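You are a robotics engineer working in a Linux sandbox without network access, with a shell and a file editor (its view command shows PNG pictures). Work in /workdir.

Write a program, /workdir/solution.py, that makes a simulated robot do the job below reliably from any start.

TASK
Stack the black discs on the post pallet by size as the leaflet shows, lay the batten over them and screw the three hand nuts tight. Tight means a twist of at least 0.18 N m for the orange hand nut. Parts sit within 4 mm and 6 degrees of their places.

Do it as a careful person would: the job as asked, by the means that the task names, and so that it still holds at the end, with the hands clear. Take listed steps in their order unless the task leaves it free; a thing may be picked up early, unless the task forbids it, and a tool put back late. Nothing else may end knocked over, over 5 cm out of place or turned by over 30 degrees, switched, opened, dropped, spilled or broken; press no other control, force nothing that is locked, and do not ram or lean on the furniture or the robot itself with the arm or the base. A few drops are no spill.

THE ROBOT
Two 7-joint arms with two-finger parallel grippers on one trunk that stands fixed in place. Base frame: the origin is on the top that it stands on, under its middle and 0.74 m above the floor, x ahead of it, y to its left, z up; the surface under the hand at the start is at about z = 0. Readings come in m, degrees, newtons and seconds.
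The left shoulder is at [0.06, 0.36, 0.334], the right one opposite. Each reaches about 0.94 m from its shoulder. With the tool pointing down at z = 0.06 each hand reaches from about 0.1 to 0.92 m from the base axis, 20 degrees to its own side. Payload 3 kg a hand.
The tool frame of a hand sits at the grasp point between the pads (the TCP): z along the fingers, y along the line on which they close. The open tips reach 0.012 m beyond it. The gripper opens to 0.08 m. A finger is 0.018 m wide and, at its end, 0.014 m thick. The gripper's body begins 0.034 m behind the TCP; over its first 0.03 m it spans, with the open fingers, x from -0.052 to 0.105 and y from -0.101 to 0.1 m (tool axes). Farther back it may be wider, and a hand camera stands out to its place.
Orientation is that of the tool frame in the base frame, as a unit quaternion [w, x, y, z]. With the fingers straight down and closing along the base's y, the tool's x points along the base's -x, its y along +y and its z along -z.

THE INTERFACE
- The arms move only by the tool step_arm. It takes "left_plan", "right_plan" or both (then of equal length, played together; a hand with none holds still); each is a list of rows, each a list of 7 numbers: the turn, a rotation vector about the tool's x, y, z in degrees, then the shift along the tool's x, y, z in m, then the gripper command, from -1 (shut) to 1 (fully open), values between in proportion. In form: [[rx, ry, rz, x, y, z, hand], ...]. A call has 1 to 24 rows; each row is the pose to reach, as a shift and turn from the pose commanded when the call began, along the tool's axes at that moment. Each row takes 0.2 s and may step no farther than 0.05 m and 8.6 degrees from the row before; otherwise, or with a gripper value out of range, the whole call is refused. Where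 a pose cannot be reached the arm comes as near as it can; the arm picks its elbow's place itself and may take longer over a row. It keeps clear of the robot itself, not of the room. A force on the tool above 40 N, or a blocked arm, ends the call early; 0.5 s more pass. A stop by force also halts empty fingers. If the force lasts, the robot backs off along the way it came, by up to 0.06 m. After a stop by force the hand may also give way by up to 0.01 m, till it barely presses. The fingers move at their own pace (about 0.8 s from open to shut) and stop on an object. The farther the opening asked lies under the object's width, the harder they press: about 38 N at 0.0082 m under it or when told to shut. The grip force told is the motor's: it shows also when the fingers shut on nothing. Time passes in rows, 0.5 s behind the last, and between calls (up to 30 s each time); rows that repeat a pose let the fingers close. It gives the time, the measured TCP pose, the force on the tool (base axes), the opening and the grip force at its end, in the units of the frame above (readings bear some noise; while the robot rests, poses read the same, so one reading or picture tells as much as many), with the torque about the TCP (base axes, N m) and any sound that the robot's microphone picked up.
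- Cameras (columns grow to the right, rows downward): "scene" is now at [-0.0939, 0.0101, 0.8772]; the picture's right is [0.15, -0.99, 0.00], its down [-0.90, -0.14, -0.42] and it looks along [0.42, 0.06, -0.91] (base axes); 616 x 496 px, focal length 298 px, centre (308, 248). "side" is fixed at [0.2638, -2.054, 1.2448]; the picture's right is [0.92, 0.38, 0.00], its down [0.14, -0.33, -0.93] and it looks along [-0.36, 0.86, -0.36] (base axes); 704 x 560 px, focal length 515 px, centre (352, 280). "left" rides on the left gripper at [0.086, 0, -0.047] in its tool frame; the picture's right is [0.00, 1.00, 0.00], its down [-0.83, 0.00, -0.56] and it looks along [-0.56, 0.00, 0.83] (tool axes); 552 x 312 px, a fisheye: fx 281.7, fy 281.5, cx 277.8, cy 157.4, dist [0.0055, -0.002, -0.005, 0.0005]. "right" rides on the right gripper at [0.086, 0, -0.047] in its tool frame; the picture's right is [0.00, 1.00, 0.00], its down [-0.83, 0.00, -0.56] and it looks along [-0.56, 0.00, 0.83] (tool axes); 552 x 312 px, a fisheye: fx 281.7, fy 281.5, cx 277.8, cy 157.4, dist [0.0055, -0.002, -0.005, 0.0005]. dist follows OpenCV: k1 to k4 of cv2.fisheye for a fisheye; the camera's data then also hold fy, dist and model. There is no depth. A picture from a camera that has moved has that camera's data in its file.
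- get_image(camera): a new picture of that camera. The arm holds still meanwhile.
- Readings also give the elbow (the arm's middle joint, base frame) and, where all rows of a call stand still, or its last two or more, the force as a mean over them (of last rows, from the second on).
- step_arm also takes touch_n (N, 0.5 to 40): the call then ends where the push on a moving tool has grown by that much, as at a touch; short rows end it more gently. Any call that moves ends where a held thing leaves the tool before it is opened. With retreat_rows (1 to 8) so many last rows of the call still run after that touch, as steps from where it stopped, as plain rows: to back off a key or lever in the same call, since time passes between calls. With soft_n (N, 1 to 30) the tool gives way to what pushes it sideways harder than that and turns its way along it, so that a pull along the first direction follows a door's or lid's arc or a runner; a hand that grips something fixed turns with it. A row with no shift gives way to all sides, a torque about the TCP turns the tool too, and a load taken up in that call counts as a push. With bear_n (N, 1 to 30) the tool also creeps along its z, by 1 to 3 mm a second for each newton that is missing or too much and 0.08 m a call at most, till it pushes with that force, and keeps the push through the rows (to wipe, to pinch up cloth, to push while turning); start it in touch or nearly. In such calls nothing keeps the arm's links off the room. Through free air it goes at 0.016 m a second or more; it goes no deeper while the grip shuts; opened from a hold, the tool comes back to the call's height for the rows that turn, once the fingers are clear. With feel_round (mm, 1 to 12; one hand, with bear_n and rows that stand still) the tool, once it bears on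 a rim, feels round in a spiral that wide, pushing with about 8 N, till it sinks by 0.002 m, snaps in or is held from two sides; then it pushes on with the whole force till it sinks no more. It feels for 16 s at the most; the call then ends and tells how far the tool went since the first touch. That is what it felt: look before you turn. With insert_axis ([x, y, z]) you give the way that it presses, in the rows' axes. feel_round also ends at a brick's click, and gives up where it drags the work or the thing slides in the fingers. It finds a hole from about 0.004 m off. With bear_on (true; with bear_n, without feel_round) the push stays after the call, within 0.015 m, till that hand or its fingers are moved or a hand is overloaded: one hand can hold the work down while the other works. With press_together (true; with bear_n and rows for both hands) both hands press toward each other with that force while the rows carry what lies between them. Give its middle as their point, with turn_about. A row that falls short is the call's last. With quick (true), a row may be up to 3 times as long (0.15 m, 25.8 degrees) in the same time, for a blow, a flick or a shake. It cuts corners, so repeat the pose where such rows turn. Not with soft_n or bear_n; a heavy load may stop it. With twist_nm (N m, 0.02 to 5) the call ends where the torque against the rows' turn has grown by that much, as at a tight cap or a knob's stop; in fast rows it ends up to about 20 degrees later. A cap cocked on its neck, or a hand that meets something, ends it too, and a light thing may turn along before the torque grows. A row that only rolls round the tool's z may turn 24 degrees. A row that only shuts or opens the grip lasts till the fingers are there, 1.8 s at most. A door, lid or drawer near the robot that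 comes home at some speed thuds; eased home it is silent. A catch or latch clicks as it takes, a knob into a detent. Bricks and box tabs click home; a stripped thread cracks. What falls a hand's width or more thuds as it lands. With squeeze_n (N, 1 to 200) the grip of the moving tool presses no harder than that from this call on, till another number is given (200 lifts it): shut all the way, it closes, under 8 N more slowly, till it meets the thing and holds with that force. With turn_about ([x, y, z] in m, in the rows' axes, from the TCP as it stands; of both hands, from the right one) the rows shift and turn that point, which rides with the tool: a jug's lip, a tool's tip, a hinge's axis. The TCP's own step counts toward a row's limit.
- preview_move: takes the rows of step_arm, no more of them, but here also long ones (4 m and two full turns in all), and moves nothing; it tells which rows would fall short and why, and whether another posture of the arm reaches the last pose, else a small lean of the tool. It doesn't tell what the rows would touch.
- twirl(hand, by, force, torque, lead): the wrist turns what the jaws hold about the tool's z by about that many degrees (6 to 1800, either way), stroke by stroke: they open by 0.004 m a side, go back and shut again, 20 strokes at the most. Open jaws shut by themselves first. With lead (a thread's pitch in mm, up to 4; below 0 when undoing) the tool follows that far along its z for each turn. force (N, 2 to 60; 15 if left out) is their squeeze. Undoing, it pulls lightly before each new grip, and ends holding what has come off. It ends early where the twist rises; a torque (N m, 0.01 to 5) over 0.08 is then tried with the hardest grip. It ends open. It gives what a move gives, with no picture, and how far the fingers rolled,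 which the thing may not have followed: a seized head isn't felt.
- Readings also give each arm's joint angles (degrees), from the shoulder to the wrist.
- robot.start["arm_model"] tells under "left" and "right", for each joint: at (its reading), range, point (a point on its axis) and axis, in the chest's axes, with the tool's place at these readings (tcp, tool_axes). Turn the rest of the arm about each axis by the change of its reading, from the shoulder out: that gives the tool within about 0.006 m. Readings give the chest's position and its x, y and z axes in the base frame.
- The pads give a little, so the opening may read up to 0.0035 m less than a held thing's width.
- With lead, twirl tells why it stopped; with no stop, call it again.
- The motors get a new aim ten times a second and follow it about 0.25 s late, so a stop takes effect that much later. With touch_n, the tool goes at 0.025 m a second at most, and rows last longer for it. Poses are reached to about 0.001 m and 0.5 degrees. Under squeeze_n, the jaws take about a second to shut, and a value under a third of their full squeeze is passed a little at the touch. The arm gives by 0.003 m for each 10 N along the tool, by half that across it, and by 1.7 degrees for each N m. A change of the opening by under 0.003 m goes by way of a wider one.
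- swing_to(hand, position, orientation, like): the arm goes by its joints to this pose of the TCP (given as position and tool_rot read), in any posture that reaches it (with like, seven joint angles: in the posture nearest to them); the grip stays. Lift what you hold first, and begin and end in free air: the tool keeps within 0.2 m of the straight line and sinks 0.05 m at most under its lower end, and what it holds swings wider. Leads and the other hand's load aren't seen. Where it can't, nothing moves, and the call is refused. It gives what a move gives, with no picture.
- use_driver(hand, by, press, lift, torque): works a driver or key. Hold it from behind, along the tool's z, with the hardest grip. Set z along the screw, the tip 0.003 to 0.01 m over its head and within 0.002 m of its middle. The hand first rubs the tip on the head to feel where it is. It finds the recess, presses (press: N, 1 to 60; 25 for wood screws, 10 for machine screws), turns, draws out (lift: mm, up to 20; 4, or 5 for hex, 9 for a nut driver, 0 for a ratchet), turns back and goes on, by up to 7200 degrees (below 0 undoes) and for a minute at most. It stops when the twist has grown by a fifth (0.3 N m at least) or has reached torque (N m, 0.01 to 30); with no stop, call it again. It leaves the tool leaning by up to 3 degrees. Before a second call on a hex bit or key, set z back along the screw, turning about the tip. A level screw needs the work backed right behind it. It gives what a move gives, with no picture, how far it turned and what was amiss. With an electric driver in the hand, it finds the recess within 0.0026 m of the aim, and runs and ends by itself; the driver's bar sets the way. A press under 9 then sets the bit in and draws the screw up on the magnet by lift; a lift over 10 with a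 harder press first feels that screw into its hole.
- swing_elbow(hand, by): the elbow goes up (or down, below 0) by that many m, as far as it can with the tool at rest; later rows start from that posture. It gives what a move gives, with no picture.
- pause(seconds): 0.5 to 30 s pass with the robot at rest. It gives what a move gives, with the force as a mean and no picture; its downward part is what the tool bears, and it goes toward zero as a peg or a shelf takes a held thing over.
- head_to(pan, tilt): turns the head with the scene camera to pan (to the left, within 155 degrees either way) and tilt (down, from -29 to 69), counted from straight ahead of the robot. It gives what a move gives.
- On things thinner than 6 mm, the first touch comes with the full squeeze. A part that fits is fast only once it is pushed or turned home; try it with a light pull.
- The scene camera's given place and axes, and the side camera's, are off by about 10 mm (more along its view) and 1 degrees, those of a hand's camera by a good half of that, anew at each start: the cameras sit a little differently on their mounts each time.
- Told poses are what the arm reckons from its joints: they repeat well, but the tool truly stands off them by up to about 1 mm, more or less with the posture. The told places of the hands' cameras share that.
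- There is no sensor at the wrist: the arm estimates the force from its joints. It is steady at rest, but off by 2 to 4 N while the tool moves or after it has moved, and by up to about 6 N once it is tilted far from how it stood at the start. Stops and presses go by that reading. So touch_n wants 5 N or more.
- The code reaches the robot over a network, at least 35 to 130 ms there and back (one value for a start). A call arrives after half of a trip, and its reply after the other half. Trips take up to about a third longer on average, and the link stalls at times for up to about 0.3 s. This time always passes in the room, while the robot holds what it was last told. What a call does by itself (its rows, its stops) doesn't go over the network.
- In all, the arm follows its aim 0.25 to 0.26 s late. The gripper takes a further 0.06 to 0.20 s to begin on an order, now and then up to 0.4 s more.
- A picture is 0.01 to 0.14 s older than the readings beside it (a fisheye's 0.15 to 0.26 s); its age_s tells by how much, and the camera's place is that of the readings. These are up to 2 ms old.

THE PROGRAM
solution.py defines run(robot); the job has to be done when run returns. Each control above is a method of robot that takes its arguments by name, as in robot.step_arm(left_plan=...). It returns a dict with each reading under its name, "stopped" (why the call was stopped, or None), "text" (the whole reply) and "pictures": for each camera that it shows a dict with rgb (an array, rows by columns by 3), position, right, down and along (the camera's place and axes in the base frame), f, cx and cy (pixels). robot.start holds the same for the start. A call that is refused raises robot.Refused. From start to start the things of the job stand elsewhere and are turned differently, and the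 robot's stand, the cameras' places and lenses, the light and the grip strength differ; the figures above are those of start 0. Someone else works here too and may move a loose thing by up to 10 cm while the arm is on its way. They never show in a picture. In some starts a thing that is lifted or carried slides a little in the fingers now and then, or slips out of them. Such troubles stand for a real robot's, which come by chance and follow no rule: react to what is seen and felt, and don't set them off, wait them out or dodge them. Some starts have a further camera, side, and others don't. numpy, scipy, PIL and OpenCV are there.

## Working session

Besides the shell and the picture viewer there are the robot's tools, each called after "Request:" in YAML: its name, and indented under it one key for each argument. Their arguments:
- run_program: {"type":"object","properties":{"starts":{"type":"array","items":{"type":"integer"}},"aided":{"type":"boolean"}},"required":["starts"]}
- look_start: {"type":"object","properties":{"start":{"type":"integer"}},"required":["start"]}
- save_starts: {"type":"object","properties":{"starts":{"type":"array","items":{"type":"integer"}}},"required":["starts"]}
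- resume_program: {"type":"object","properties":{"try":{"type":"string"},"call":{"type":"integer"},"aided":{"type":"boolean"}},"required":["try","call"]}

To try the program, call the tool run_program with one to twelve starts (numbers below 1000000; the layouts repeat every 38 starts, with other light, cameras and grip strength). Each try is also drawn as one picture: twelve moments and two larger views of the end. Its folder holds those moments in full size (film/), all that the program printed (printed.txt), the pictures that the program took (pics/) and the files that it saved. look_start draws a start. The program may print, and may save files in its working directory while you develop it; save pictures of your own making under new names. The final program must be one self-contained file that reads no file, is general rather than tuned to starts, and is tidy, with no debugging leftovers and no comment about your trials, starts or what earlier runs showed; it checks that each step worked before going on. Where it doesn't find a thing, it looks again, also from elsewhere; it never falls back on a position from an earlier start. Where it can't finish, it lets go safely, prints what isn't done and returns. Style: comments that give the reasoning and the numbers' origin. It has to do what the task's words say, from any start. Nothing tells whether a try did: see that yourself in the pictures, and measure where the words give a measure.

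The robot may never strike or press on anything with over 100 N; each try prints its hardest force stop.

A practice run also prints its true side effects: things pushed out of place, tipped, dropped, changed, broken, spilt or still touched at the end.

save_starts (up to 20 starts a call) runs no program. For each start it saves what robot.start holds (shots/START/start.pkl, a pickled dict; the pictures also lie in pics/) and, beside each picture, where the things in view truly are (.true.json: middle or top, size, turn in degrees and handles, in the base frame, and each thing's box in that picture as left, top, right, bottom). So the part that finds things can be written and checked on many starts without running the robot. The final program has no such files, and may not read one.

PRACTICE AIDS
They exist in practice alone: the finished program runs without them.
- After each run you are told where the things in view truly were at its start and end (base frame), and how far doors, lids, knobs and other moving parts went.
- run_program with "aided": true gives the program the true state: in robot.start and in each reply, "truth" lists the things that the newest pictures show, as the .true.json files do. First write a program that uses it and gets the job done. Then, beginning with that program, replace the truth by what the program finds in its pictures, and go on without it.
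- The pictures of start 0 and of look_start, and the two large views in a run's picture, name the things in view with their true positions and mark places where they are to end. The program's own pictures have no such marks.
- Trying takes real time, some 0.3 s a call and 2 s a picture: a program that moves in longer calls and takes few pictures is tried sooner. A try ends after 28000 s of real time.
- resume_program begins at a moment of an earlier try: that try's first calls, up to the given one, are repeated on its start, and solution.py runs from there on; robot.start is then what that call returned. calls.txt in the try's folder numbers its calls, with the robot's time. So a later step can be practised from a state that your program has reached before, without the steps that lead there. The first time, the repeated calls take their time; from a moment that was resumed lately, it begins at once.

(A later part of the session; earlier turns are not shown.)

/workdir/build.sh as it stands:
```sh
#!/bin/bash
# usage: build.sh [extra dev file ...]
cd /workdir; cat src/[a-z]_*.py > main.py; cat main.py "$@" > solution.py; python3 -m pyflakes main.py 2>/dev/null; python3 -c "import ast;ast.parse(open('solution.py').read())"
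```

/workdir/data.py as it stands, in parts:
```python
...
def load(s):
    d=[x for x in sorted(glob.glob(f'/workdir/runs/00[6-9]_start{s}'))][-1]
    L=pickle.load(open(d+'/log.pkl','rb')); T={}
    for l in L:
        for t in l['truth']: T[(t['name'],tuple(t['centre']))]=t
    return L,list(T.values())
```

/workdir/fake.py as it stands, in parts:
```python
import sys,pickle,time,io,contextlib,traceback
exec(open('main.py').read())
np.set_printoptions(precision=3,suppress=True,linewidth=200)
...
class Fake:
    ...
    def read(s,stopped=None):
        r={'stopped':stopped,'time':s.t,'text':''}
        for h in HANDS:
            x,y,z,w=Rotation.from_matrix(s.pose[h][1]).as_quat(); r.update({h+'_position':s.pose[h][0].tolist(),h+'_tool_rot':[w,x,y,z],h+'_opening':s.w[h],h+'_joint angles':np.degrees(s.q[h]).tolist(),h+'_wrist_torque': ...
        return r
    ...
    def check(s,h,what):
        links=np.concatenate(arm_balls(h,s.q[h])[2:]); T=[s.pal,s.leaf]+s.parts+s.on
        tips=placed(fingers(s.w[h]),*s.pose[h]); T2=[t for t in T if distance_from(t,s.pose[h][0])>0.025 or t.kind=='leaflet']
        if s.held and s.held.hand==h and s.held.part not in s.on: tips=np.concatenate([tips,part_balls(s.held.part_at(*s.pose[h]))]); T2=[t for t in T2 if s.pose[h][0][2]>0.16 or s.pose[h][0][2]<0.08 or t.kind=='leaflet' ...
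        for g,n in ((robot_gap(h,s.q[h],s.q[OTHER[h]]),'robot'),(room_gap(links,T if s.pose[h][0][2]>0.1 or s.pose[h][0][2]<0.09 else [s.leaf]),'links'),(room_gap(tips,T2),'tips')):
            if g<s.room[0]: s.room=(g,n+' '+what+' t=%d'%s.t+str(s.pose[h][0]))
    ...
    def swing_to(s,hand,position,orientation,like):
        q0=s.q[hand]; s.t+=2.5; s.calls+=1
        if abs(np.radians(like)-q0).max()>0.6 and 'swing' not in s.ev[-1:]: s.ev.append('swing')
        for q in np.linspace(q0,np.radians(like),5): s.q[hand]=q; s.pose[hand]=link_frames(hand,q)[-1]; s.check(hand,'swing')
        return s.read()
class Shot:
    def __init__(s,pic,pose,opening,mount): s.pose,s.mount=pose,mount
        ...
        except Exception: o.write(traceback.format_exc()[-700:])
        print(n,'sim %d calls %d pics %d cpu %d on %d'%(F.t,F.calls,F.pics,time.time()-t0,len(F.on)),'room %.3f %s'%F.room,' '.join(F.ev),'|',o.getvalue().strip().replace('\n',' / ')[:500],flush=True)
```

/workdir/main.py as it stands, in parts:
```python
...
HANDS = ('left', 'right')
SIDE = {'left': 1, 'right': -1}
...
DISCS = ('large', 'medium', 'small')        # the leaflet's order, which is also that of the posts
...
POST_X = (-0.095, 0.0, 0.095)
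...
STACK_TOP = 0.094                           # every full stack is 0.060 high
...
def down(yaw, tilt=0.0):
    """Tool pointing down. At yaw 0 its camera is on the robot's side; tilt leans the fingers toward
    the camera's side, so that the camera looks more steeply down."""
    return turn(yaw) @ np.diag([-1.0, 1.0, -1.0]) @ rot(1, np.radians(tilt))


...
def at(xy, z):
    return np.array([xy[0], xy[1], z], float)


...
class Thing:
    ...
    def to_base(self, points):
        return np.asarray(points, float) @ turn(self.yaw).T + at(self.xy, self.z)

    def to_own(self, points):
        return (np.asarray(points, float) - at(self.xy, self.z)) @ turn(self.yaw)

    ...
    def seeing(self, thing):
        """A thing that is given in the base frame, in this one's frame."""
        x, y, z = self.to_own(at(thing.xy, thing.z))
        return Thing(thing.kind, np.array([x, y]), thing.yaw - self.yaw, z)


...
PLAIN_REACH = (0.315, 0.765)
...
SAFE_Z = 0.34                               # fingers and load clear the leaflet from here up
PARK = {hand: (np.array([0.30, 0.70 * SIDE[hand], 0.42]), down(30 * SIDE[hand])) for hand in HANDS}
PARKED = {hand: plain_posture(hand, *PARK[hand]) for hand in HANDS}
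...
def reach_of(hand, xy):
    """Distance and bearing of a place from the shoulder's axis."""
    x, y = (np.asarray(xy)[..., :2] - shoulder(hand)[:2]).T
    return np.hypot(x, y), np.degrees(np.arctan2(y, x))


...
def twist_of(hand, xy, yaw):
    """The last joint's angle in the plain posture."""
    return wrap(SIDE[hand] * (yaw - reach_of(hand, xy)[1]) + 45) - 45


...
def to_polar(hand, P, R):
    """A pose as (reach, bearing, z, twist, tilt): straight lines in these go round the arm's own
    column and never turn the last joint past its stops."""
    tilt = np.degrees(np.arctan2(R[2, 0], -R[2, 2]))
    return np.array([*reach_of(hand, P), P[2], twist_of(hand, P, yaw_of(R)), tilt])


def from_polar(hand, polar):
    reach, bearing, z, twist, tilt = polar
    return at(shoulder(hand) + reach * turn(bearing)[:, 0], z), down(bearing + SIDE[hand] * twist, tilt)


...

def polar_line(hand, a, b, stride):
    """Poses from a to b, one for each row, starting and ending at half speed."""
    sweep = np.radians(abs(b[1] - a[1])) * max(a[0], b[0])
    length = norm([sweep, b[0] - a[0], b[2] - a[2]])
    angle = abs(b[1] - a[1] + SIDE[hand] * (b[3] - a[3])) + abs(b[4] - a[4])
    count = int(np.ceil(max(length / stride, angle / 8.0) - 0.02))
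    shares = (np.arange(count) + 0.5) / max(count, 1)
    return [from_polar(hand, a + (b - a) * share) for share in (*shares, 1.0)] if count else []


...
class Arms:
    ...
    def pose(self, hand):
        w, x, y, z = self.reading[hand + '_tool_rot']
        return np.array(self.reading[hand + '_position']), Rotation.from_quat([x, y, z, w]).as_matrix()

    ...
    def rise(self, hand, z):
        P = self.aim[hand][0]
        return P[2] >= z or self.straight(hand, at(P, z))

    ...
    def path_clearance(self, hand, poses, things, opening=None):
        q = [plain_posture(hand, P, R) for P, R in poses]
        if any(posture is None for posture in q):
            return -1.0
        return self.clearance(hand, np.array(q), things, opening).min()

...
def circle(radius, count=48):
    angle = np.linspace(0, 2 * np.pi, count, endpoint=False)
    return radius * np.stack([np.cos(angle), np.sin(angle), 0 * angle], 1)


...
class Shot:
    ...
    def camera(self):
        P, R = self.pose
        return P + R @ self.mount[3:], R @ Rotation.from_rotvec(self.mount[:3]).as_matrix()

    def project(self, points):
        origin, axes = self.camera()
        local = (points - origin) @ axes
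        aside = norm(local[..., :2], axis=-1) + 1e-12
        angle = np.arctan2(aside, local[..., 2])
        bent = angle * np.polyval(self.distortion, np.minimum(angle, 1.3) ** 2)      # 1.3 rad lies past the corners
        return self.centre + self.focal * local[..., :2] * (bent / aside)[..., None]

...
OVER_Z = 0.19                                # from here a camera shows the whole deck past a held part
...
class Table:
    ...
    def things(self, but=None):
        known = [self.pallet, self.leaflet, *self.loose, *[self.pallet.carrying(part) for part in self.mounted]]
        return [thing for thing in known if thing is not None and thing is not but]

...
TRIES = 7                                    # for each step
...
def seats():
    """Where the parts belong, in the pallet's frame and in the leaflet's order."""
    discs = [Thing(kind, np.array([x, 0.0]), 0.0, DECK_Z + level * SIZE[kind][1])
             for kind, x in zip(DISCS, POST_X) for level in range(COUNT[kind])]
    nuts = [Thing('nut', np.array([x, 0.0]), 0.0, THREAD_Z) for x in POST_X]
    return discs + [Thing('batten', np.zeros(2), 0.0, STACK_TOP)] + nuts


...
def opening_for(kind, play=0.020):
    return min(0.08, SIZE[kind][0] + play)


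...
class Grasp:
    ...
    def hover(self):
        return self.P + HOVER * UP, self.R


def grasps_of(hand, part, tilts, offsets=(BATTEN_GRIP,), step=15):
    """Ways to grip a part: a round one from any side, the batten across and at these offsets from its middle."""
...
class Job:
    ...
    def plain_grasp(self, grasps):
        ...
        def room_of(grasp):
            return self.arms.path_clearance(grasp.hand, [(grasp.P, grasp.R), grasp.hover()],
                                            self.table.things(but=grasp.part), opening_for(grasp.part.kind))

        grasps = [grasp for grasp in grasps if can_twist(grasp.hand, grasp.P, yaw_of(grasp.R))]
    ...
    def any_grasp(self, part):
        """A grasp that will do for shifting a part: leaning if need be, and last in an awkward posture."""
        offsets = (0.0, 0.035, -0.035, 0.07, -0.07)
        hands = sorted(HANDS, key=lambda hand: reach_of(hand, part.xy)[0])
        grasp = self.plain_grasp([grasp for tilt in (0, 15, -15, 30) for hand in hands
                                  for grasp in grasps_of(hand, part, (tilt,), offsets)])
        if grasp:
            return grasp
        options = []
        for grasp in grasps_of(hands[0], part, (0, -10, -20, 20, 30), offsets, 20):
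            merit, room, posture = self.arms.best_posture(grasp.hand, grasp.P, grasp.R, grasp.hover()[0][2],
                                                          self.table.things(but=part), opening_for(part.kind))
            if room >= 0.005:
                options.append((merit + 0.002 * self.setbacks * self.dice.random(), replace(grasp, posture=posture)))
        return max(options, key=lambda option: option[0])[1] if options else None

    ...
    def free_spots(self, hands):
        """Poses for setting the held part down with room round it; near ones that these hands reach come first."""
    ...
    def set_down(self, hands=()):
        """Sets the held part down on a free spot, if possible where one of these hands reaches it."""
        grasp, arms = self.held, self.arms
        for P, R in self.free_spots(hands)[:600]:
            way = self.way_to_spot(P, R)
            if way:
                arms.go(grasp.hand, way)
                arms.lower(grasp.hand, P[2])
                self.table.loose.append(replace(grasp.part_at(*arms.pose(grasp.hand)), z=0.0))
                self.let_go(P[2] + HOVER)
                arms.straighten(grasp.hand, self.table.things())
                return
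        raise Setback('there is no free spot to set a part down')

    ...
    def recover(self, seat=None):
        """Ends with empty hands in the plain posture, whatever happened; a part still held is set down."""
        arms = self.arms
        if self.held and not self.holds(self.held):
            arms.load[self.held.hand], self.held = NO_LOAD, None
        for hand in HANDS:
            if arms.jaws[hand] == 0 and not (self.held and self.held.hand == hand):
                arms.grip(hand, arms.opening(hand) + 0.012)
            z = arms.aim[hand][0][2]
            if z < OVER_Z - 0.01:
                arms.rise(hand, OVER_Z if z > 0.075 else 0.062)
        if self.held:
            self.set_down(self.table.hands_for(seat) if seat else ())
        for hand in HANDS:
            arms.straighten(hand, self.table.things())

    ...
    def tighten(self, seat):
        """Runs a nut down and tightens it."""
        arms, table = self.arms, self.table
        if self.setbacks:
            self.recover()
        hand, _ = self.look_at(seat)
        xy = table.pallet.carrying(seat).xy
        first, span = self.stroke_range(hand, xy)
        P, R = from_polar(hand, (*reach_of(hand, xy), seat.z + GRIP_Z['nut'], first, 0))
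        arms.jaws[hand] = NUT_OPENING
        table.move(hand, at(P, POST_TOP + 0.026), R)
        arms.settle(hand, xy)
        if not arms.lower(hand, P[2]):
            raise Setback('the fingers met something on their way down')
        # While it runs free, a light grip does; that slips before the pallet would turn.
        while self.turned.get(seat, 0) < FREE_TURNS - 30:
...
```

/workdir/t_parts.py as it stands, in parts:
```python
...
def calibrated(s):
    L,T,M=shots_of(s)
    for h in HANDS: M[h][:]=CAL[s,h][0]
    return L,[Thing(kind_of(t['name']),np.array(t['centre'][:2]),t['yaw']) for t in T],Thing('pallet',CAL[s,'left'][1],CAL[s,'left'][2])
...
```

```bash
cd /workdir && cat o1.txt o2.txt | cut -c1-300
```

```text
0 sim 932 calls 389 pics 74 cpu 29 on 16 room 0.009 links row t=271[0.418 0.099 0.1  ] swing set-l swing set-l set-m set-s set-n | Done.
1 sim 908 calls 380 pics 73 cpu 24 on 16 room 0.008 robot row t=431[0.29  0.282 0.122] set-l set-m set-b set-b | Done.
2 sim 1070 calls 420 pics 100 cpu 40 on 16 room 0.009 links row t=365[0.439 0.004 0.101] set-l set-m set-m set-n | put on the nut on the small post: no free way for the right hand / put on the nut on the small post: no free way for the right hand / put on the nut on the small post: no free way for t
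3 sim 1000 calls 402 pics 91 cpu 20 on 16 room 0.007 robot row t=595[ 0.159 -0.049  0.023] set-l set-m set-s set-n | put on large disc 3: no free way for the right hand / put on large disc 3: no free way for the right hand / Done.
4 sim 895 calls 359 pics 71 cpu 14 on 16 room 0.009 links row t=284[0.376 0.121 0.101] set-l set-n | Done.
5 sim 955 calls 392 pics 74 cpu 19 on 16 room 0.009 links row t=307[ 0.456 -0.022  0.1  ] set-l set-l set-m set-s set-n | Done.
6 sim 949 calls 375 pics 72 cpu 17 on 16 room 0.009 links row t=278[0.42  0.095 0.1  ] set-l set-m set-n | Done.
7 sim 988 calls 380 pics 86 cpu 17 on 16 room 0.003 tips row t=592[0.355 0.294 0.121] set-l | find the pallet and the parts: the right hand did not get through (None) / Done.
8 sim 889 calls 357 pics 71 cpu 16 on 16 room 0.009 links row t=262[0.423 0.093 0.1  ] set-l set-m | Done.
9 sim 1083 calls 423 pics 74 cpu 30 on 16 room 0.008 links row t=233[ 0.658 -0.139  0.306] swing set-l swing set-l set-m set-m set-n | Done.
10 sim 945 calls 392 pics 74 cpu 27 on 16 room 0.009 links row t=411[ 0.405 -0.274  0.101] set-l swing set-m swing set-m set-n set-n | Done.
11 sim 1117 calls 425 pics 107 cpu 22 on 16 room 0.009 links row t=116[0.374 0.107 0.101] set-l set-n | put on the nut on the small post: no free way for the right hand / put on the nut on the small post: no free way for the right hand / put on the nut on the small post: no free way for the right ha
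12 sim 240 calls 96 pics 22 cpu 4 on 0 room 0.017 links row t=147[0.44 0.44 0.02] set-l set-l set-l set-l set-l set-l | put on large disc 1: it could not be brought within reach / put on large disc 1: neither hand can work over the pallet / put on large disc 1: neither hand can work over the pallet 
13 sim 838 calls 349 pics 71 cpu 13 on 16 room 0.006 tips row t=389[ 0.477 -0.383  0.016] set-m set-n | Done.
14 sim 1076 calls 423 pics 99 cpu 30 on 16 room 0.009 links row t=307[0.38  0.003 0.1  ] swing set-l swing set-l set-n | put on the nut on the small post: no free way for the right hand / put on the nut on the small post: no free way for the right hand / put on the nut on the small post: no free way
15 sim 878 calls 359 pics 72 cpu 14 on 16 room 0.009 links row t=307[0.4   0.111 0.101] set-l set-n set-n | Done.
16 sim 929 calls 350 pics 129 cpu 66 on 15 room 0.002 tips row t=278[0.366 0.191 0.133] swing set-l swing set-l set-m set-m set-n | put on medium disc 3: no free way for the right hand / put on the nut on the small post: there is no room to grip it / put on the nut on the small post: there is no roo
17 sim 959 calls 391 pics 74 cpu 26 on 16 room 0.009 links row t=247[0.36  0.145 0.1  ] swing set-l swing set-l set-s set-n set-n | Done.
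18 sim 925 calls 376 pics 72 cpu 22 on 16 room 0.009 links row t=245[0.374 0.074 0.1  ] swing set-l swing set-l set-n | Done.
19 sim 700 calls 269 pics 90 cpu 89 on 15 room 0.007 robot row t=414[0.329 0.336 0.1  ] set-l swing | put on medium disc 3: no free way for the right hand / put on medium disc 3: no free way for the right hand / put on medium disc 3: no free way for the right hand / put on the nut on the small post:
20 sim 343 calls 140 pics 38 cpu 103 on 6 room 0.009 links row t=117[0.426 0.11  0.101] swing set-l swing set-l set-m swing | put on medium disc 4: there is no free spot to set a part down / put on medium disc 4: there is no free spot to set a part down / put on medium disc 4: there is no free spot 
21 sim 1536 calls 642 pics 142 cpu 166 on 12 room 0.009 links row t=295[0.43 0.08 0.1 ] swing set-l swing set-l set-n set-n set-n set-n set-n set-n set-n set-n set-n set-n set-n set-n set-n set-n set-n set-n set-n set-n set-n set-n set-n set-n set-n set-n set-n set-n set-n set-n SHORT set-n set-n se
22 sim 925 calls 383 pics 74 cpu 17 on 16 room 0.009 links row t=209[0.401 0.081 0.1  ] set-l set-m set-s set-n set-n | Done.
23 sim 1147 calls 437 pics 108 cpu 24 on 16 room 0.008 robot row t=693[0.289 0.304 0.062] set-l set-b set-n | put on the nut on the small post: no free way for the right hand / put on the nut on the small post: no free way for the right hand / put on the nut on the small post: no free way for the ri
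24 sim 634 calls 263 pics 66 cpu 54 on 15 room 0.008 links row t=536[0.189 0.225 0.016] swing set-l swing set-l set-m set-s swing | put on the nut on the small post: there is no free spot to set a part down / put on the nut on the small post: there is no free spot to set a part down / put on the nut
25 sim 513 calls 209 pics 60 cpu 71 on 14 room 0.009 links row t=409[0.379 0.056 0.101] set-m swing | put on the nut on the medium post: there is no free spot to set a part down / put on the nut on the medium post: there is no free spot to set a part down / put on the nut on the medium post: there i
26 sim 382 calls 156 pics 39 cpu 75 on 6 room -0.002 tips swing t=2[ 0.536 -0.085  0.27 ] swing set-l swing set-l set-m set-m swing | put on medium disc 4: there is no free spot to set a part down / put on medium disc 4: there is no free spot to set a part down / put on medium disc 4: there is no fr
27 sim 1021 calls 404 pics 99 cpu 19 on 16 room 0.008 robot row t=654[0.224 0.336 0.06 ] set-l set-m set-n | put on the nut on the small post: no free way for the right hand / put on the nut on the small post: no free way for the right hand / put on the nut on the small post: no free way for the rig
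28 sim 903 calls 373 pics 73 cpu 14 on 16 room 0.009 links row t=233[0.391 0.132 0.1  ] set-l set-m set-n set-n | Done.
29 sim 830 calls 366 pics 88 cpu 122 on 12 room 0.009 links row t=384[ 0.385 -0.004  0.101] swing set-l swing set-l set-s set-n set-n set-n set-n set-n set-n set-n set-n set-n set-n set-n set-n set-n set-n swing | put on the batten: it could not be brought within reach / put on the batten: it could 
30 sim 1131 calls 437 pics 100 cpu 24 on 16 room 0.009 links row t=485[0.424 0.02  0.101] set-l set-s set-n set-n | put on large disc 3: no free way for the right hand / put on large disc 3: no free way for the right hand / put on large disc 3: no free way for the right hand / Done.
31 sim 927 calls 376 pics 72 cpu 22 on 16 room 0.006 robot row t=287[ 0.105 -0.019  0.04 ] set-l swing set-m set-n | Done.
32 sim 901 calls 370 pics 73 cpu 16 on 16 room 0.009 links row t=262[ 0.405 -0.108  0.1  ] set-l set-m set-s set-n | Done.
33 sim 1228 calls 480 pics 112 cpu 38 on 16 room 0.009 links row t=329[0.367 0.035 0.1  ] swing set-l swing set-l set-m set-m set-s set-s set-n | put on the nut on the small post: no free way for the right hand / put on the nut on the small post: no free way for the right hand / put on the nut on th
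34 sim 959 calls 399 pics 75 cpu 30 on 16 room 0.009 links row t=294[0.38 0.2  0.1 ] swing set-l swing set-l set-s set-b set-b set-n | Done.
35 sim 967 calls 388 pics 73 cpu 19 on 16 room 0.009 links row t=227[0.362 0.006 0.1  ] set-l set-m set-b set-n | Done.
```

```bash
cd /workdir && kill -- -$(cat /tmp/bash_jobs.1000/9c1777477484/pid) 2>/dev/null; cat > t17.py <<'E'
from fake import *
def setup(n,gone=()):
    F=Fake(n); j=Job(F); t=j.table; t.pallet,t.leaflet,t.loose=F.pal,F.leaf,[p for p in F.parts if p.kind not in gone]
    for h in HANDS: j.arms.aim[h]=PARK[h]
    return F,j,t
if __name__=='__main__':
  F,j,t=setup(12); print(F.pal,F.leaf)
  for x in POST_X:
    xy=F.pal.to_base([x,0,0])[:2]
    for h in HANDS: print(h,xy,reach_of(h,xy),[(int(twist_of(h,xy,y)),round(j.arms.path_clearance(h,[(at(xy,z),down(y)) for z in (STACK_TOP,OVER_Z)],[F.leaf]),3)) for y in F.pal.yaw+90+np.array([0,25,-25,50,-50,90,-90,180])])
  for n in (21,29,16,12,19,20,24,25,26):
    F,j,t=setup(n)
    print(n,'pal',F.pal.xy,[(p.kind,p.xy,round(p.yaw),round(min(reach_of(h,p.xy)[0] for h in HANDS),3)) for p in F.parts if p.kind=='batten' or min(reach_of(h,p.xy)[0] for h in HANDS)<0.2 or norm(p.xy)<0.12])
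E
python3 t17.py | sed 's/np.float64//g;s/array//g'
```

```text
Thing(kind='pallet', xy=([0.28, 0.2 ]), yaw=(-89.98853034824093), z=0.0) Thing(kind='leaflet', xy=([0.555, 0.144]), yaw=(-91.0), z=0.0)
left [0.28  0.295] ((0.2296873685338866), (-16.529996005109812)) [(16, -1.0), (41, -1.0), (-8, -1.0), (66, -1.0), (-33, -1.0), (106, -1.0), (-73, -1.0), (-163, -1.0)]
right [0.28  0.295] ((0.6906896931136787), (71.409391998428)) [(71, (-0.002)), (46, (-0.002)), (96, (-0.002)), (21, (-0.002)), (121, -1.0), (-18, (-0.002)), (-198, (-0.002)), (-108, (-0.002))]
left [0.28 0.2 ] ((0.27240808854356585), (-36.060486267009296)) [(36, -1.0), (61, -1.0), (11, -1.0), (86, -1.0), (-13, -1.0), (126, -1.0), (-53, -1.0), (-143, -1.0)]
right [0.28 0.2 ] ((0.6014167725915363), (68.52112907104396)) [(68, (0.049)), (43, (0.051)), (93, (0.065)), (18, (0.054)), (118, -1.0), (-21, (0.075)), (-201, (0.075)), (-111, (0.077))]
left [0.28  0.105] ((0.33720327125325605), (-49.22309981756989)) [(49, (0.08)), (74, (0.08)), (24, (0.08)), (99, (0.08)), (0, (0.08)), (-220, -1.0), (-40, (0.08)), (-130, (0.08))]
right [0.28  0.105] ((0.5142003661369484), (64.64020171674579)) [(64, (0.114)), (39, (0.114)), (89, (0.114)), (14, (0.114)), (114, (0.114)), (-25, (0.114)), (-205, (0.114)), (-115, (0.114))]
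21 pal [0.43 0.08] [('batten', ([0.314, 0.087]), 93, (0.373)), ('large', ([0.178, 0.472]), 0, (0.163))]
29 pal [0.384 0.091] [('large', ([0.195, 0.448]), 0, (0.161)), ('nut', ([0.215, 0.343]), -22, (0.156)), ('batten', ([0.266, 0.143]), 92, (0.3))]
16 pal [0.396 0.097] [('batten', ([0.23 , 0.115]), 112, (0.298)), ('large', ([0.167, 0.46 ]), 0, (0.146)), ('nut', ([0.099, 0.211]), 0, (0.154)), ('nut', ([ 0.083, -0.005]), -3, (0.355))]
12 pal [0.28 0.2 ] [('nut', ([0.127, 0.463]), -4, (0.123)), ('nut', ([0.07 , 0.059]), -15, (0.301)), ('batten', ([0.032, 0.197]), 170, (0.165))]
19 pal [0.424 0.098] [('nut', ([0.224, 0.342]), -18, (0.165)), ('large', ([0.2  , 0.495]), 0, (0.194)), ('batten', ([0.232, 0.137]), 92, (0.282))]
20 pal [0.423 0.015] [('batten', ([0.185, 0.017]), 63, (0.365)), ('large', ([0.205, 0.333]), 0, (0.148)), ('medium', ([0.172, 0.421]), 0, (0.128)), ('nut', ([0.209, 0.246]), 12, (0.187)), ('nut', ([ 0.199, -0.222]), -22, (0.196))]
24 pal [0.33 0.15] [('nut', ([0.191, 0.381]), 20, (0.132)), ('large', ([0.182, 0.492]), 0, (0.18)), ('batten', ([0.193, 0.2  ]), 98, (0.208))]
25 pal [0.379 0.151] [('nut', ([0.213, 0.388]), -7, (0.156)), ('batten', ([0.123, 0.197]), 176, (0.175))]
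26 pal [ 0.302 -0.084] [('medium', ([ 0.175, -0.381]), 0, (0.117)), ('small', ([0.21 , 0.234]), 0, (0.196)), ('nut', ([ 0.184, -0.233]), 13, (0.177)), ('nut', ([0.048, 0.095]), 13, (0.265)), ('large', ([0.03 , 0.202]), 0, (0.161)), ('batten', ([ 0.156, -0.072]), 103, (0.304))]
```

```bash
cd /workdir && ls shots/*/pics/*side*.png | wc -l; ls shots/16/pics; python3 - <<'E'
import glob,cv2,numpy as np,data
from PIL import Image
F=sorted(glob.glob('shots/*/pics/*side.png'))
ims=[]
for f in F[:20]:
    im=cv2.resize(np.array(Image.open(f).convert('RGB')),(352,280),interpolation=cv2.INTER_AREA); cv2.putText(im,f.split('/')[1],(3,14),0,0.5,(255,255,0),1); ims.append(im)
while len(ims)%5: ims.append(ims[0]*0)
Image.fromarray(np.vstack([np.hstack(ims[i:i+5]) for i in range(0,len(ims),5)])).save('v/a.png')
L,T=data.load(16)
S=[l['pic']['rgb'] for l in L if l['name']=='survey']
Image.fromarray(np.vstack([np.hstack([S[2],S[3]]),np.hstack([S[6],S[7]])])).resize((1656,936),Image.BICUBIC).save('v/b.png')
E
```

```text
29
000_left.json
000_left.png
000_left.true.json
000_right.json
000_right.png
000_right.true.json
000_scene.json
000_scene.png
000_scene.true.json
000_side.json
000_side.png
000_side.true.json
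```

View /workdir/v/a.png

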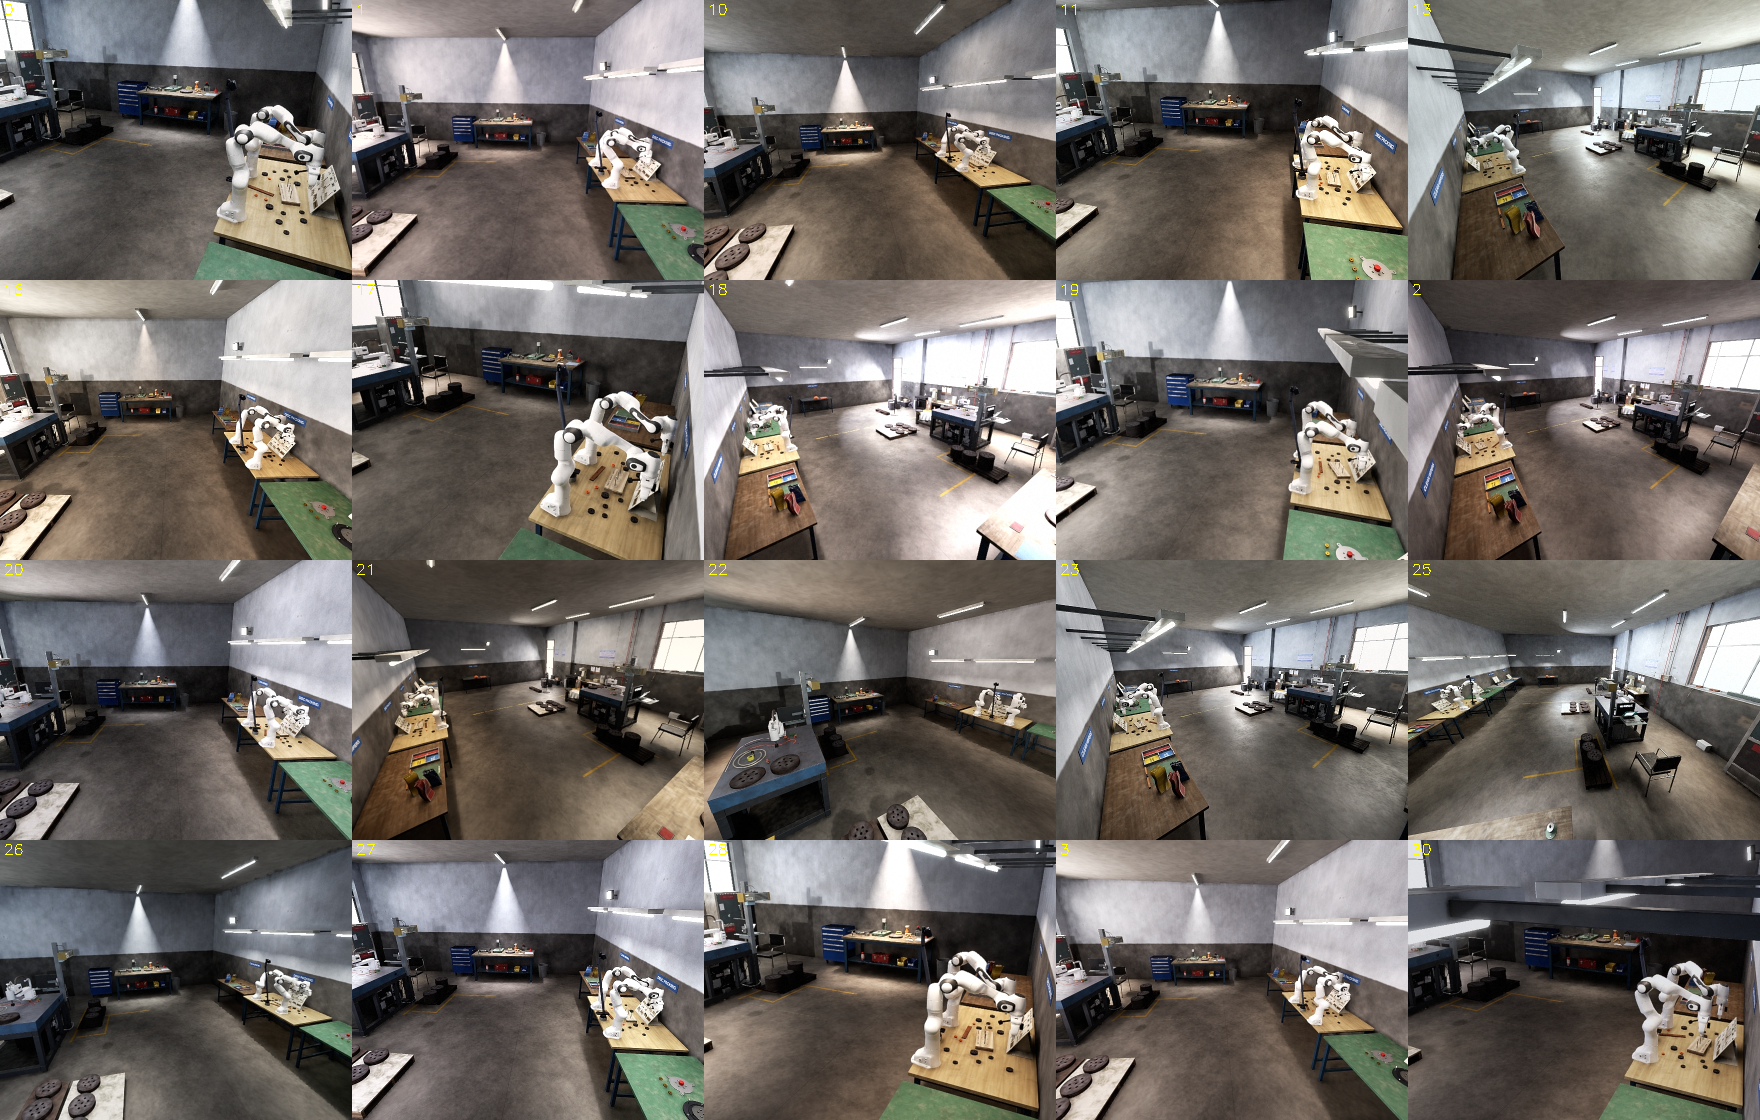

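View /workdir/v/b.png

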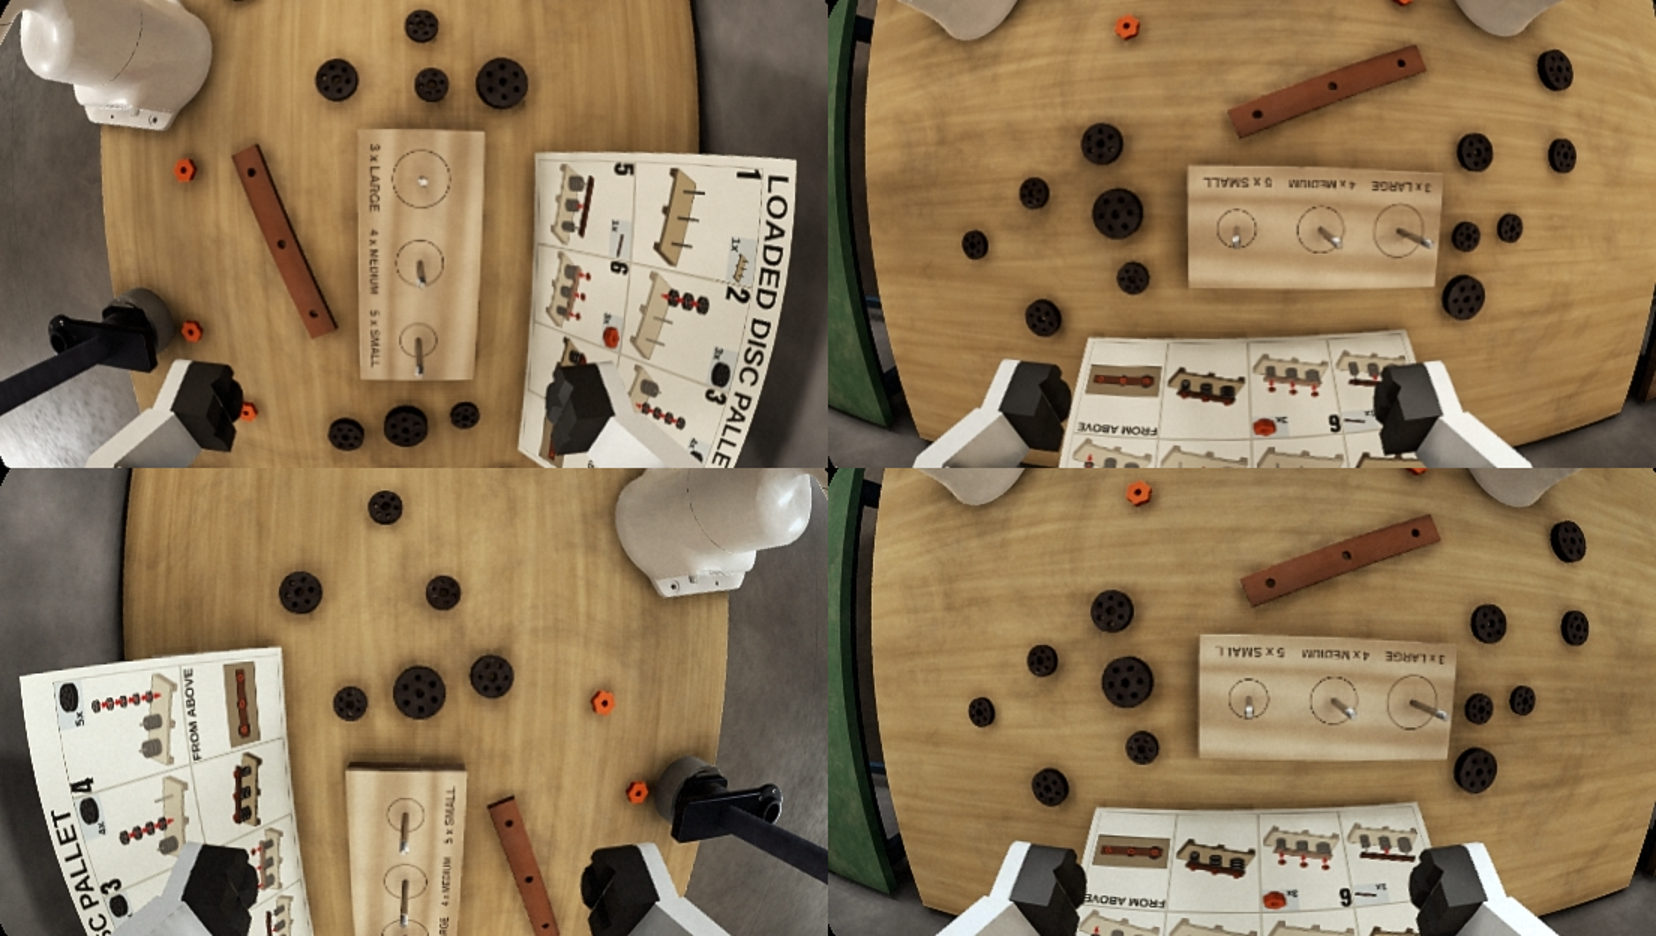

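```bash
cd /workdir && cat > t18.py <<'E'
from t_parts import *
from PIL import Image
out=[]
for s in (16,):
  L,T,pal=calibrated(s)
  for l in L:
    sh=l['shot']; c=sh.project(np.array([0.03,0,0.06]))
    if 30<c[0]<520 and 20<c[1]<290:
        k=4; im=cv2.resize((255*(l['pic']['rgb']/255.)**0.5).astype(np.uint8),None,fx=k,fy=k,interpolation=cv2.INTER_CUBIC)
        def dots(P,col):
            for q in sh.project(P)*k+(k-1)/2: cv2.circle(im,tuple(q.round().astype(int)),1,col,-1)
        dots(circle(0.045,60)+(0.01,0,0),(0,255,0)); dots(circle(0.045,60)+(0.01,0,0.05),(255,255,0))
        R=np.concatenate([np.linspace(a,b,15) for a,b in (((-.08,-.028),(.05,-.028)),((.05,-.028),(.05,.028)),((.05,.028),(-.08,.028)))])
        dots(np.c_[R,np.full(len(R),0.10)],(255,0,0))
        c=(c*k).astype(int); out.append(np.pad(im,((250,250),(300,300),(0,0)))[c[1]:c[1]+500,c[0]:c[0]+600]); print(l['h'],l['name'],sh.camera()[0])
while len(out)%3: out.append(out[0]*0)
Image.fromarray(np.vstack([np.hstack(out[i:i+3]) for i in range(0,min(len(out),6),3)])).save('v/a.png')
E
python3 t18.py
```

```text
left survey [0.38 0.21 0.5 ]
right survey [ 0.38 -0.21  0.49]
right pallet [ 0.51 -0.02  0.27]
```

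View /workdir/v/a.png

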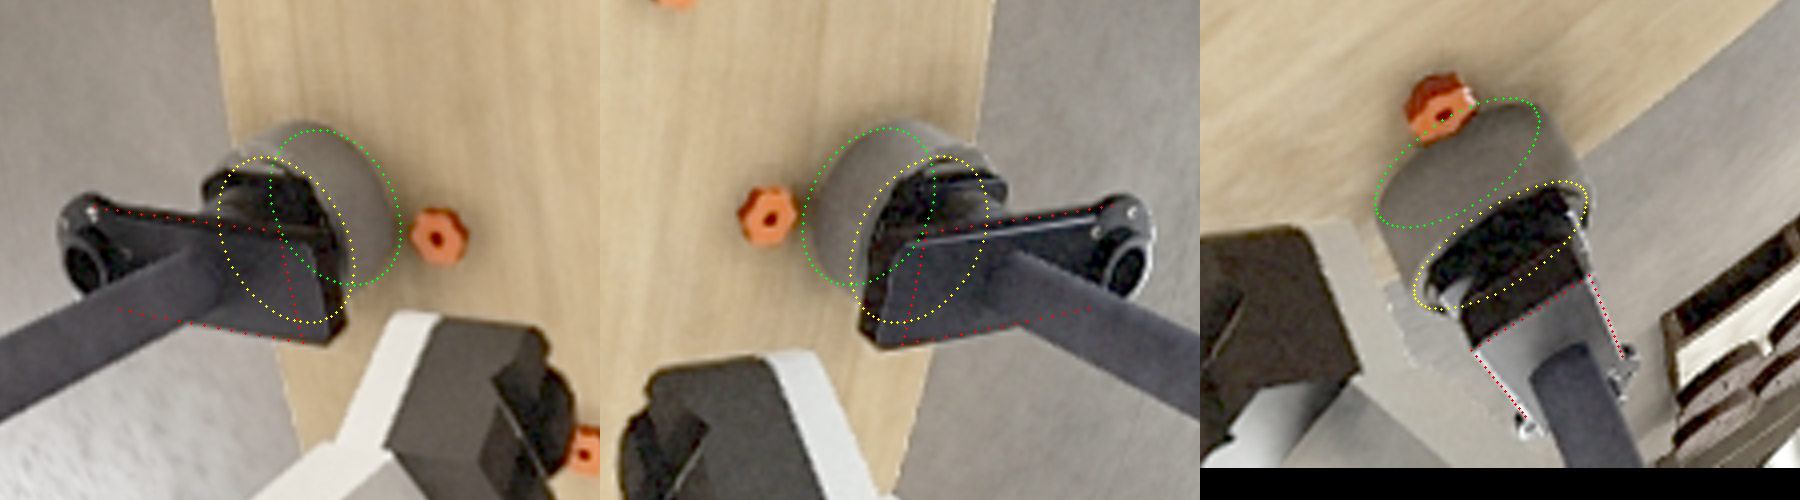

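```bash
cd /workdir
python3 - <<'E'
p='src/c_motion.py'; s=open(p).read()
s=s.replace("PARK = {hand: (np.array([0.30, 0.70 * SIDE[hand], 0.42]), down(30 * SIDE[hand])) for hand in HANDS}",
"PARK = {hand: (np.array([0.06, 0.76 * SIDE[hand], 0.42]), down(90 * SIDE[hand])) for hand in HANDS}")
s=s.replace('''def polar_line(''','''def way_in(hand, P, R):
    """Poses that a hand passes as it comes down to one near the table."""
    reach, bearing, z, twist, tilt = to_polar(hand, P, R)
    return [from_polar(hand, (np.clip(reach, *PLAIN_REACH), bearing, z + more, twist, tilt)) for more in (0, 0.035, 0.07, 0.10)]


def polar_line(''')
open(p,'w').write(s)
p='src/h_job.py'; s=open(p).read()
s=s.replace('''            return self.arms.path_clearance(grasp.hand, [(grasp.P, grasp.R), grasp.hover()],
                                            self.table.things(but=grasp.part), opening_for(grasp.part.kind))
''','''            poses = [(grasp.P, grasp.R), grasp.hover(), *way_in(grasp.hand, *grasp.hover())]
            return self.arms.path_clearance(grasp.hand, poses, self.table.things(but=grasp.part), opening_for(grasp.part.kind))
''')
s=s.replace('''        offsets = (0.0, 0.035, -0.035, 0.07, -0.07)
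''','''        offsets = sorted(np.arange(-10, 11) / 100, key=abs)
''').replace("(0, -10, -20, 20, 30), offsets, 20)","(0, -10, -20, 20, 30), np.arange(-3, 4) * 0.03, 20)")
s=s.replace('''        options = []
        for more in (0, 30, -30, 60, -60, 90, -90) if grasp.part.kind == 'batten' else (0,):
            for spot, way in zip(spots, cost):
''','''        if grasp.posture is not None:        # an awkward posture holds for a short way only
            cost[norm(spots[:, :2] - grasp.P[:2], axis=1) > 0.22] = np.inf
        options = []
        for more in (0, 30, -30, 60, -60, 90, -90) if grasp.part.kind == 'batten' else (0,):
            for spot, way in zip(spots[cost < np.inf], cost[cost < np.inf]):
''')
s=s.replace("self.free_spots(hands)[:600]","self.free_spots(hands)")
s=s.replace('''        self.recover()
        for hand in HANDS:
            self.arms.rise(hand, PARK[hand][0][2])
''','''        for hand in HANDS:
            self.arms.rise(hand, PARK[hand][0][2])
''')
open(p,'w').write(s)
p='fake.py'; s=open(p).read()
s=s.replace("s.check(hand,'swing')\n","s.check(hand,'swing')\n        w,x,y,z=orientation; s.pose[hand]=(np.array(position),Rotation.from_quat([x,y,z,w]).as_matrix())\n")
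s=s.replace("if s.pose[h][0][2]>0.1 or s.pose[h][0][2]<0.09","if s.pose[h][0][2]>0.105 or s.pose[h][0][2]<0.09")
s=s.replace("o.getvalue().strip().replace('\\n',' / ')[:500]","o.getvalue().strip().replace('\\n',' / ').replace('put on ','').replace('the ','')[:300]")
s=s.replace("exec(open('main.py').read())","import os; os.environ['OMP_NUM_THREADS']=os.environ['OPENBLAS_NUM_THREADS']='1'\nexec(open('main.py').read()); TRIES=int(os.environ.get('T',3))")
open(p,'w').write(s)
E
./build.sh; (timeout 550 python3 fake.py 0 0 2 3 7 12 19 20 21 > o1.txt & timeout 550 python3 fake.py 0 0 24 25 26 29 30 33 14 > o2.txt; wait) ; cat o1.txt o2.txt | cut -c1-400
```

```text
2 sim 944 calls 381 pics 73 cpu 20 on 16 room 0.009 robot row t=577[0.254 0.34  0.06 ] set-l set-m set-m set-n | Done.
3 sim 916 calls 375 pics 73 cpu 17 on 16 room 0.007 robot row t=506[ 0.159 -0.049  0.023] set-l set-m set-s set-n | Done.
7 sim 895 calls 351 pics 70 cpu 15 on 16 room 0.013 robot row t=506[0.334 0.342 0.122] set-l | Done.
12 sim 1350 calls 524 pics 80 cpu 47 on 16 room 0.006 robot row t=856[0.091 0.035 0.06 ] set-l set-l set-m set-m set-m set-s set-b swing set-n swing set-n swing set-n swing set-n | Done.
19 sim 969 calls 380 pics 71 cpu 22 on 16 room 0.010 links row t=552[0.28  0.26  0.026] set-l swing set-n swing | Done.
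20 sim 1014 calls 413 pics 75 cpu 30 on 16 room 0.013 tips row t=890[ 0.421 -0.08   0.133] swing set-l swing set-l set-m swing set-m swing set-m set-s | Done.
21 sim 940 calls 401 pics 90 cpu 120 on 12 room 0.014 tips row t=900[ 0.2   -0.04   0.016] swing set-l swing set-l set-n set-n set-n set-n set-n set-n set-n set-n set-n set-n set-n set-n set-n set-n set-n set-n set-n set-n | batten: it could not be brought within reach / batten: it could not be brought within reach / batten: it could not be brought within reach / Not done: batten; nut on large pos
24 sim 1154 calls 457 pics 76 cpu 41 on 16 room 0.008 links row t=569[0.189 0.225 0.016] swing set-l swing set-l set-m set-s swing set-n swing set-n swing set-n | Done.
25 sim 1012 calls 400 pics 73 cpu 27 on 16 room 0.014 tips row t=865[0.379 0.056 0.132] set-m swing set-n swing set-n set-n | Done.
26 sim 1269 calls 508 pics 80 cpu 38 on 16 room 0.002 tips row t=591[ 0.4   -0.28   0.016] swing set-l swing set-l set-m set-m swing set-m swing set-m set-s set-s set-s set-s set-n | Done.
29 sim 929 calls 402 pics 91 cpu 119 on 12 room 0.014 links row t=136[0.605 0.357 0.24 ] swing set-l swing set-l set-s set-n set-n set-n set-n set-n set-n set-n set-n set-n set-n set-n set-n set-n set-n set-n set-n set-n set-n | batten: it could not be brought within reach / batten: it could not be brought within reach / batten: it could not be brought within reach / Not done: batten; nut on large
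30 sim 292 calls 86 pics 40 cpu 10 on 2 room 0.017 links row t=133[ 0.409 -0.074  0.109]  | large disc 3: no free way for right hand / large disc 3: no free way for right hand / large disc 3: no free way for right hand / Not done: large disc 3; medium disc 1; medium disc 2; medium disc 3; medium disc 4; small disc 1; small disc 2; small disc 3; small disc 4; small disc 5; batten; nut on la
33 sim 1144 calls 448 pics 93 cpu 31 on 16 room 0.011 robot row t=176[0.054 0.136 0.064] swing set-l swing set-l set-m set-m set-s set-s | small disc 2: no free way for left hand / small disc 2: no free way for left hand / Done.
14 sim 985 calls 389 pics 72 cpu 26 on 16 room 0.013 robot row t=571[0.242 0.31  0.24 ] swing set-l swing set-l set-n | Done.
```

```bash
cd /workdir && (V=1 T=1 python3 fake.py 0 0 30 2>&1 | tail -6 | cut -c1-200 > o1.txt &  V=1 T=1 python3 fake.py 0 0 33 2>&1 | tail -7 | cut -c1-200 > o2.txt; wait); cat o1.txt o2.txt; cat > t19.py <<'E'
from t17 import *
for n in (21,29):
    F,j,t=setup(n,DISCS); t.mounted=seats()[:12]; b=[p for p in t.loose if p.kind=='batten'][0]; print(F.pal.seeing(b))
    for what,T in (('stacked',t.things(but=b)),('bare',[F.pal])):
      for op in (0.056,0.046):
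        r=[(round(j.arms.path_clearance(g.hand,[(g.P,g.R),g.hover()],T,op),4),g.hand,to_polar(g.hand,g.P,g.R)[3:],round(b.to_own(g.P)[0],3)) for h in HANDS for g in grasps_of(h,b,(0,15,-15,30),np.arange(-10,11)/100)]
        print(what,op,sorted(r,key=lambda x:-x[0])[:2])
E
python3 t19.py | sed 's/np.float64//g;s/array//g'
```

```text
  pick left large [ 0.218 -0.111] [   0.496  -71.424    0.02  -153.576    0.   ] final
  pick left large [0.442 0.243] [   0.399  -17.054    0.02  -117.946    0.   ] final
  pick right large [0.236 0.356] [ 0.738 76.181  0.022 91.181 30.   ] 
  NOWAY right [  0.4 -60.    0.3 -90.    0. ] ['fetch', 'pick', 'pick', 'move', 'travel', 'go']
30 sim 176 calls 56 pics 22 cpu 5 on 2 room 0.017 links row t=133[ 0.409 -0.074  0.109]  | large disc 3: no free way for right hand / Not done: large disc 3; medium disc 1; medium disc 2; medium disc 
  pick left medium [0.38 0.5 ] [ 0.349 23.629  0.017 51.371  0.   ] final
  pick left medium [ 0.152 -0.268] [  0.635 -81.696   0.019 -68.304 -15.   ] 
  pick right medium [ 0.42 -0.36] [ 0.36   0.     0.017 60.     0.   ] final
  pick right small [ 0.425 -0.263] [ 0.377 14.848  0.016 59.848  0.   ] final
  pick left small [ 0.232 -0.263] [  0.646 -74.603   0.016  44.603   0.   ] final
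  NOWAY left [  0.4  60.    0.3 -90.    0. ] ['fetch', 'pick', 'pick', 'move', 'travel', 'go']
33 sim 437 calls 175 pics 44 cpu 19 on 8 room 0.011 robot row t=176[0.054 0.136 0.064] swing set-l swing set-l set-m set-m | small disc 2: no free way for left hand / Not done: small disc 2; small dis
Thing(kind='batten', xy=([-0.004, -0.116]), yaw=(184.85973039879906), z=(0.0))
stacked 0.056 [((0.0052), 'right', ([-27.74,  30.  ]), (0.1)), ((0.0034), 'right', ([-28.191,  30.   ]), (0.09))]
stacked 0.046 [((0.0087), 'right', ([-27.74,  30.  ]), (0.1)), ((0.0053), 'right', ([-210.136,   15.   ]), (0.05))]
bare 0.056 [((0.006), 'right', ([-27.74,  15.  ]), (0.1)), ((0.006), 'right', ([-207.74,  -15.  ]), (0.1))]
bare 0.046 [((0.0109), 'right', ([-27.74,  15.  ]), (0.1)), ((0.0109), 'right', ([-207.74,  -15.  ]), (0.1))]
Thing(kind='batten', xy=([-0.052, -0.118]), yaw=(181.69158313549497), z=(0.0))
stacked 0.056 [((0.0039), 'right', ([-20.561,  15.   ]), (0.1)), ((0.0039), 'right', ([-200.561,  -15.   ]), (0.1))]
stacked 0.046 [((0.0078), 'right', ([-20.561,  15.   ]), (0.1)), ((0.0078), 'right', ([-200.561,  -15.   ]), (0.1))]
bare 0.056 [((0.0039), 'right', ([-20.561,  15.   ]), (0.1)), ((0.0039), 'right', ([-200.561,  -15.   ]), (0.1))]
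bare 0.046 [((0.0078), 'right', ([-20.561,  15.   ]), (0.1)), ((0.0078), 'right', ([-200.561,  -15.   ]), (0.1))]
```

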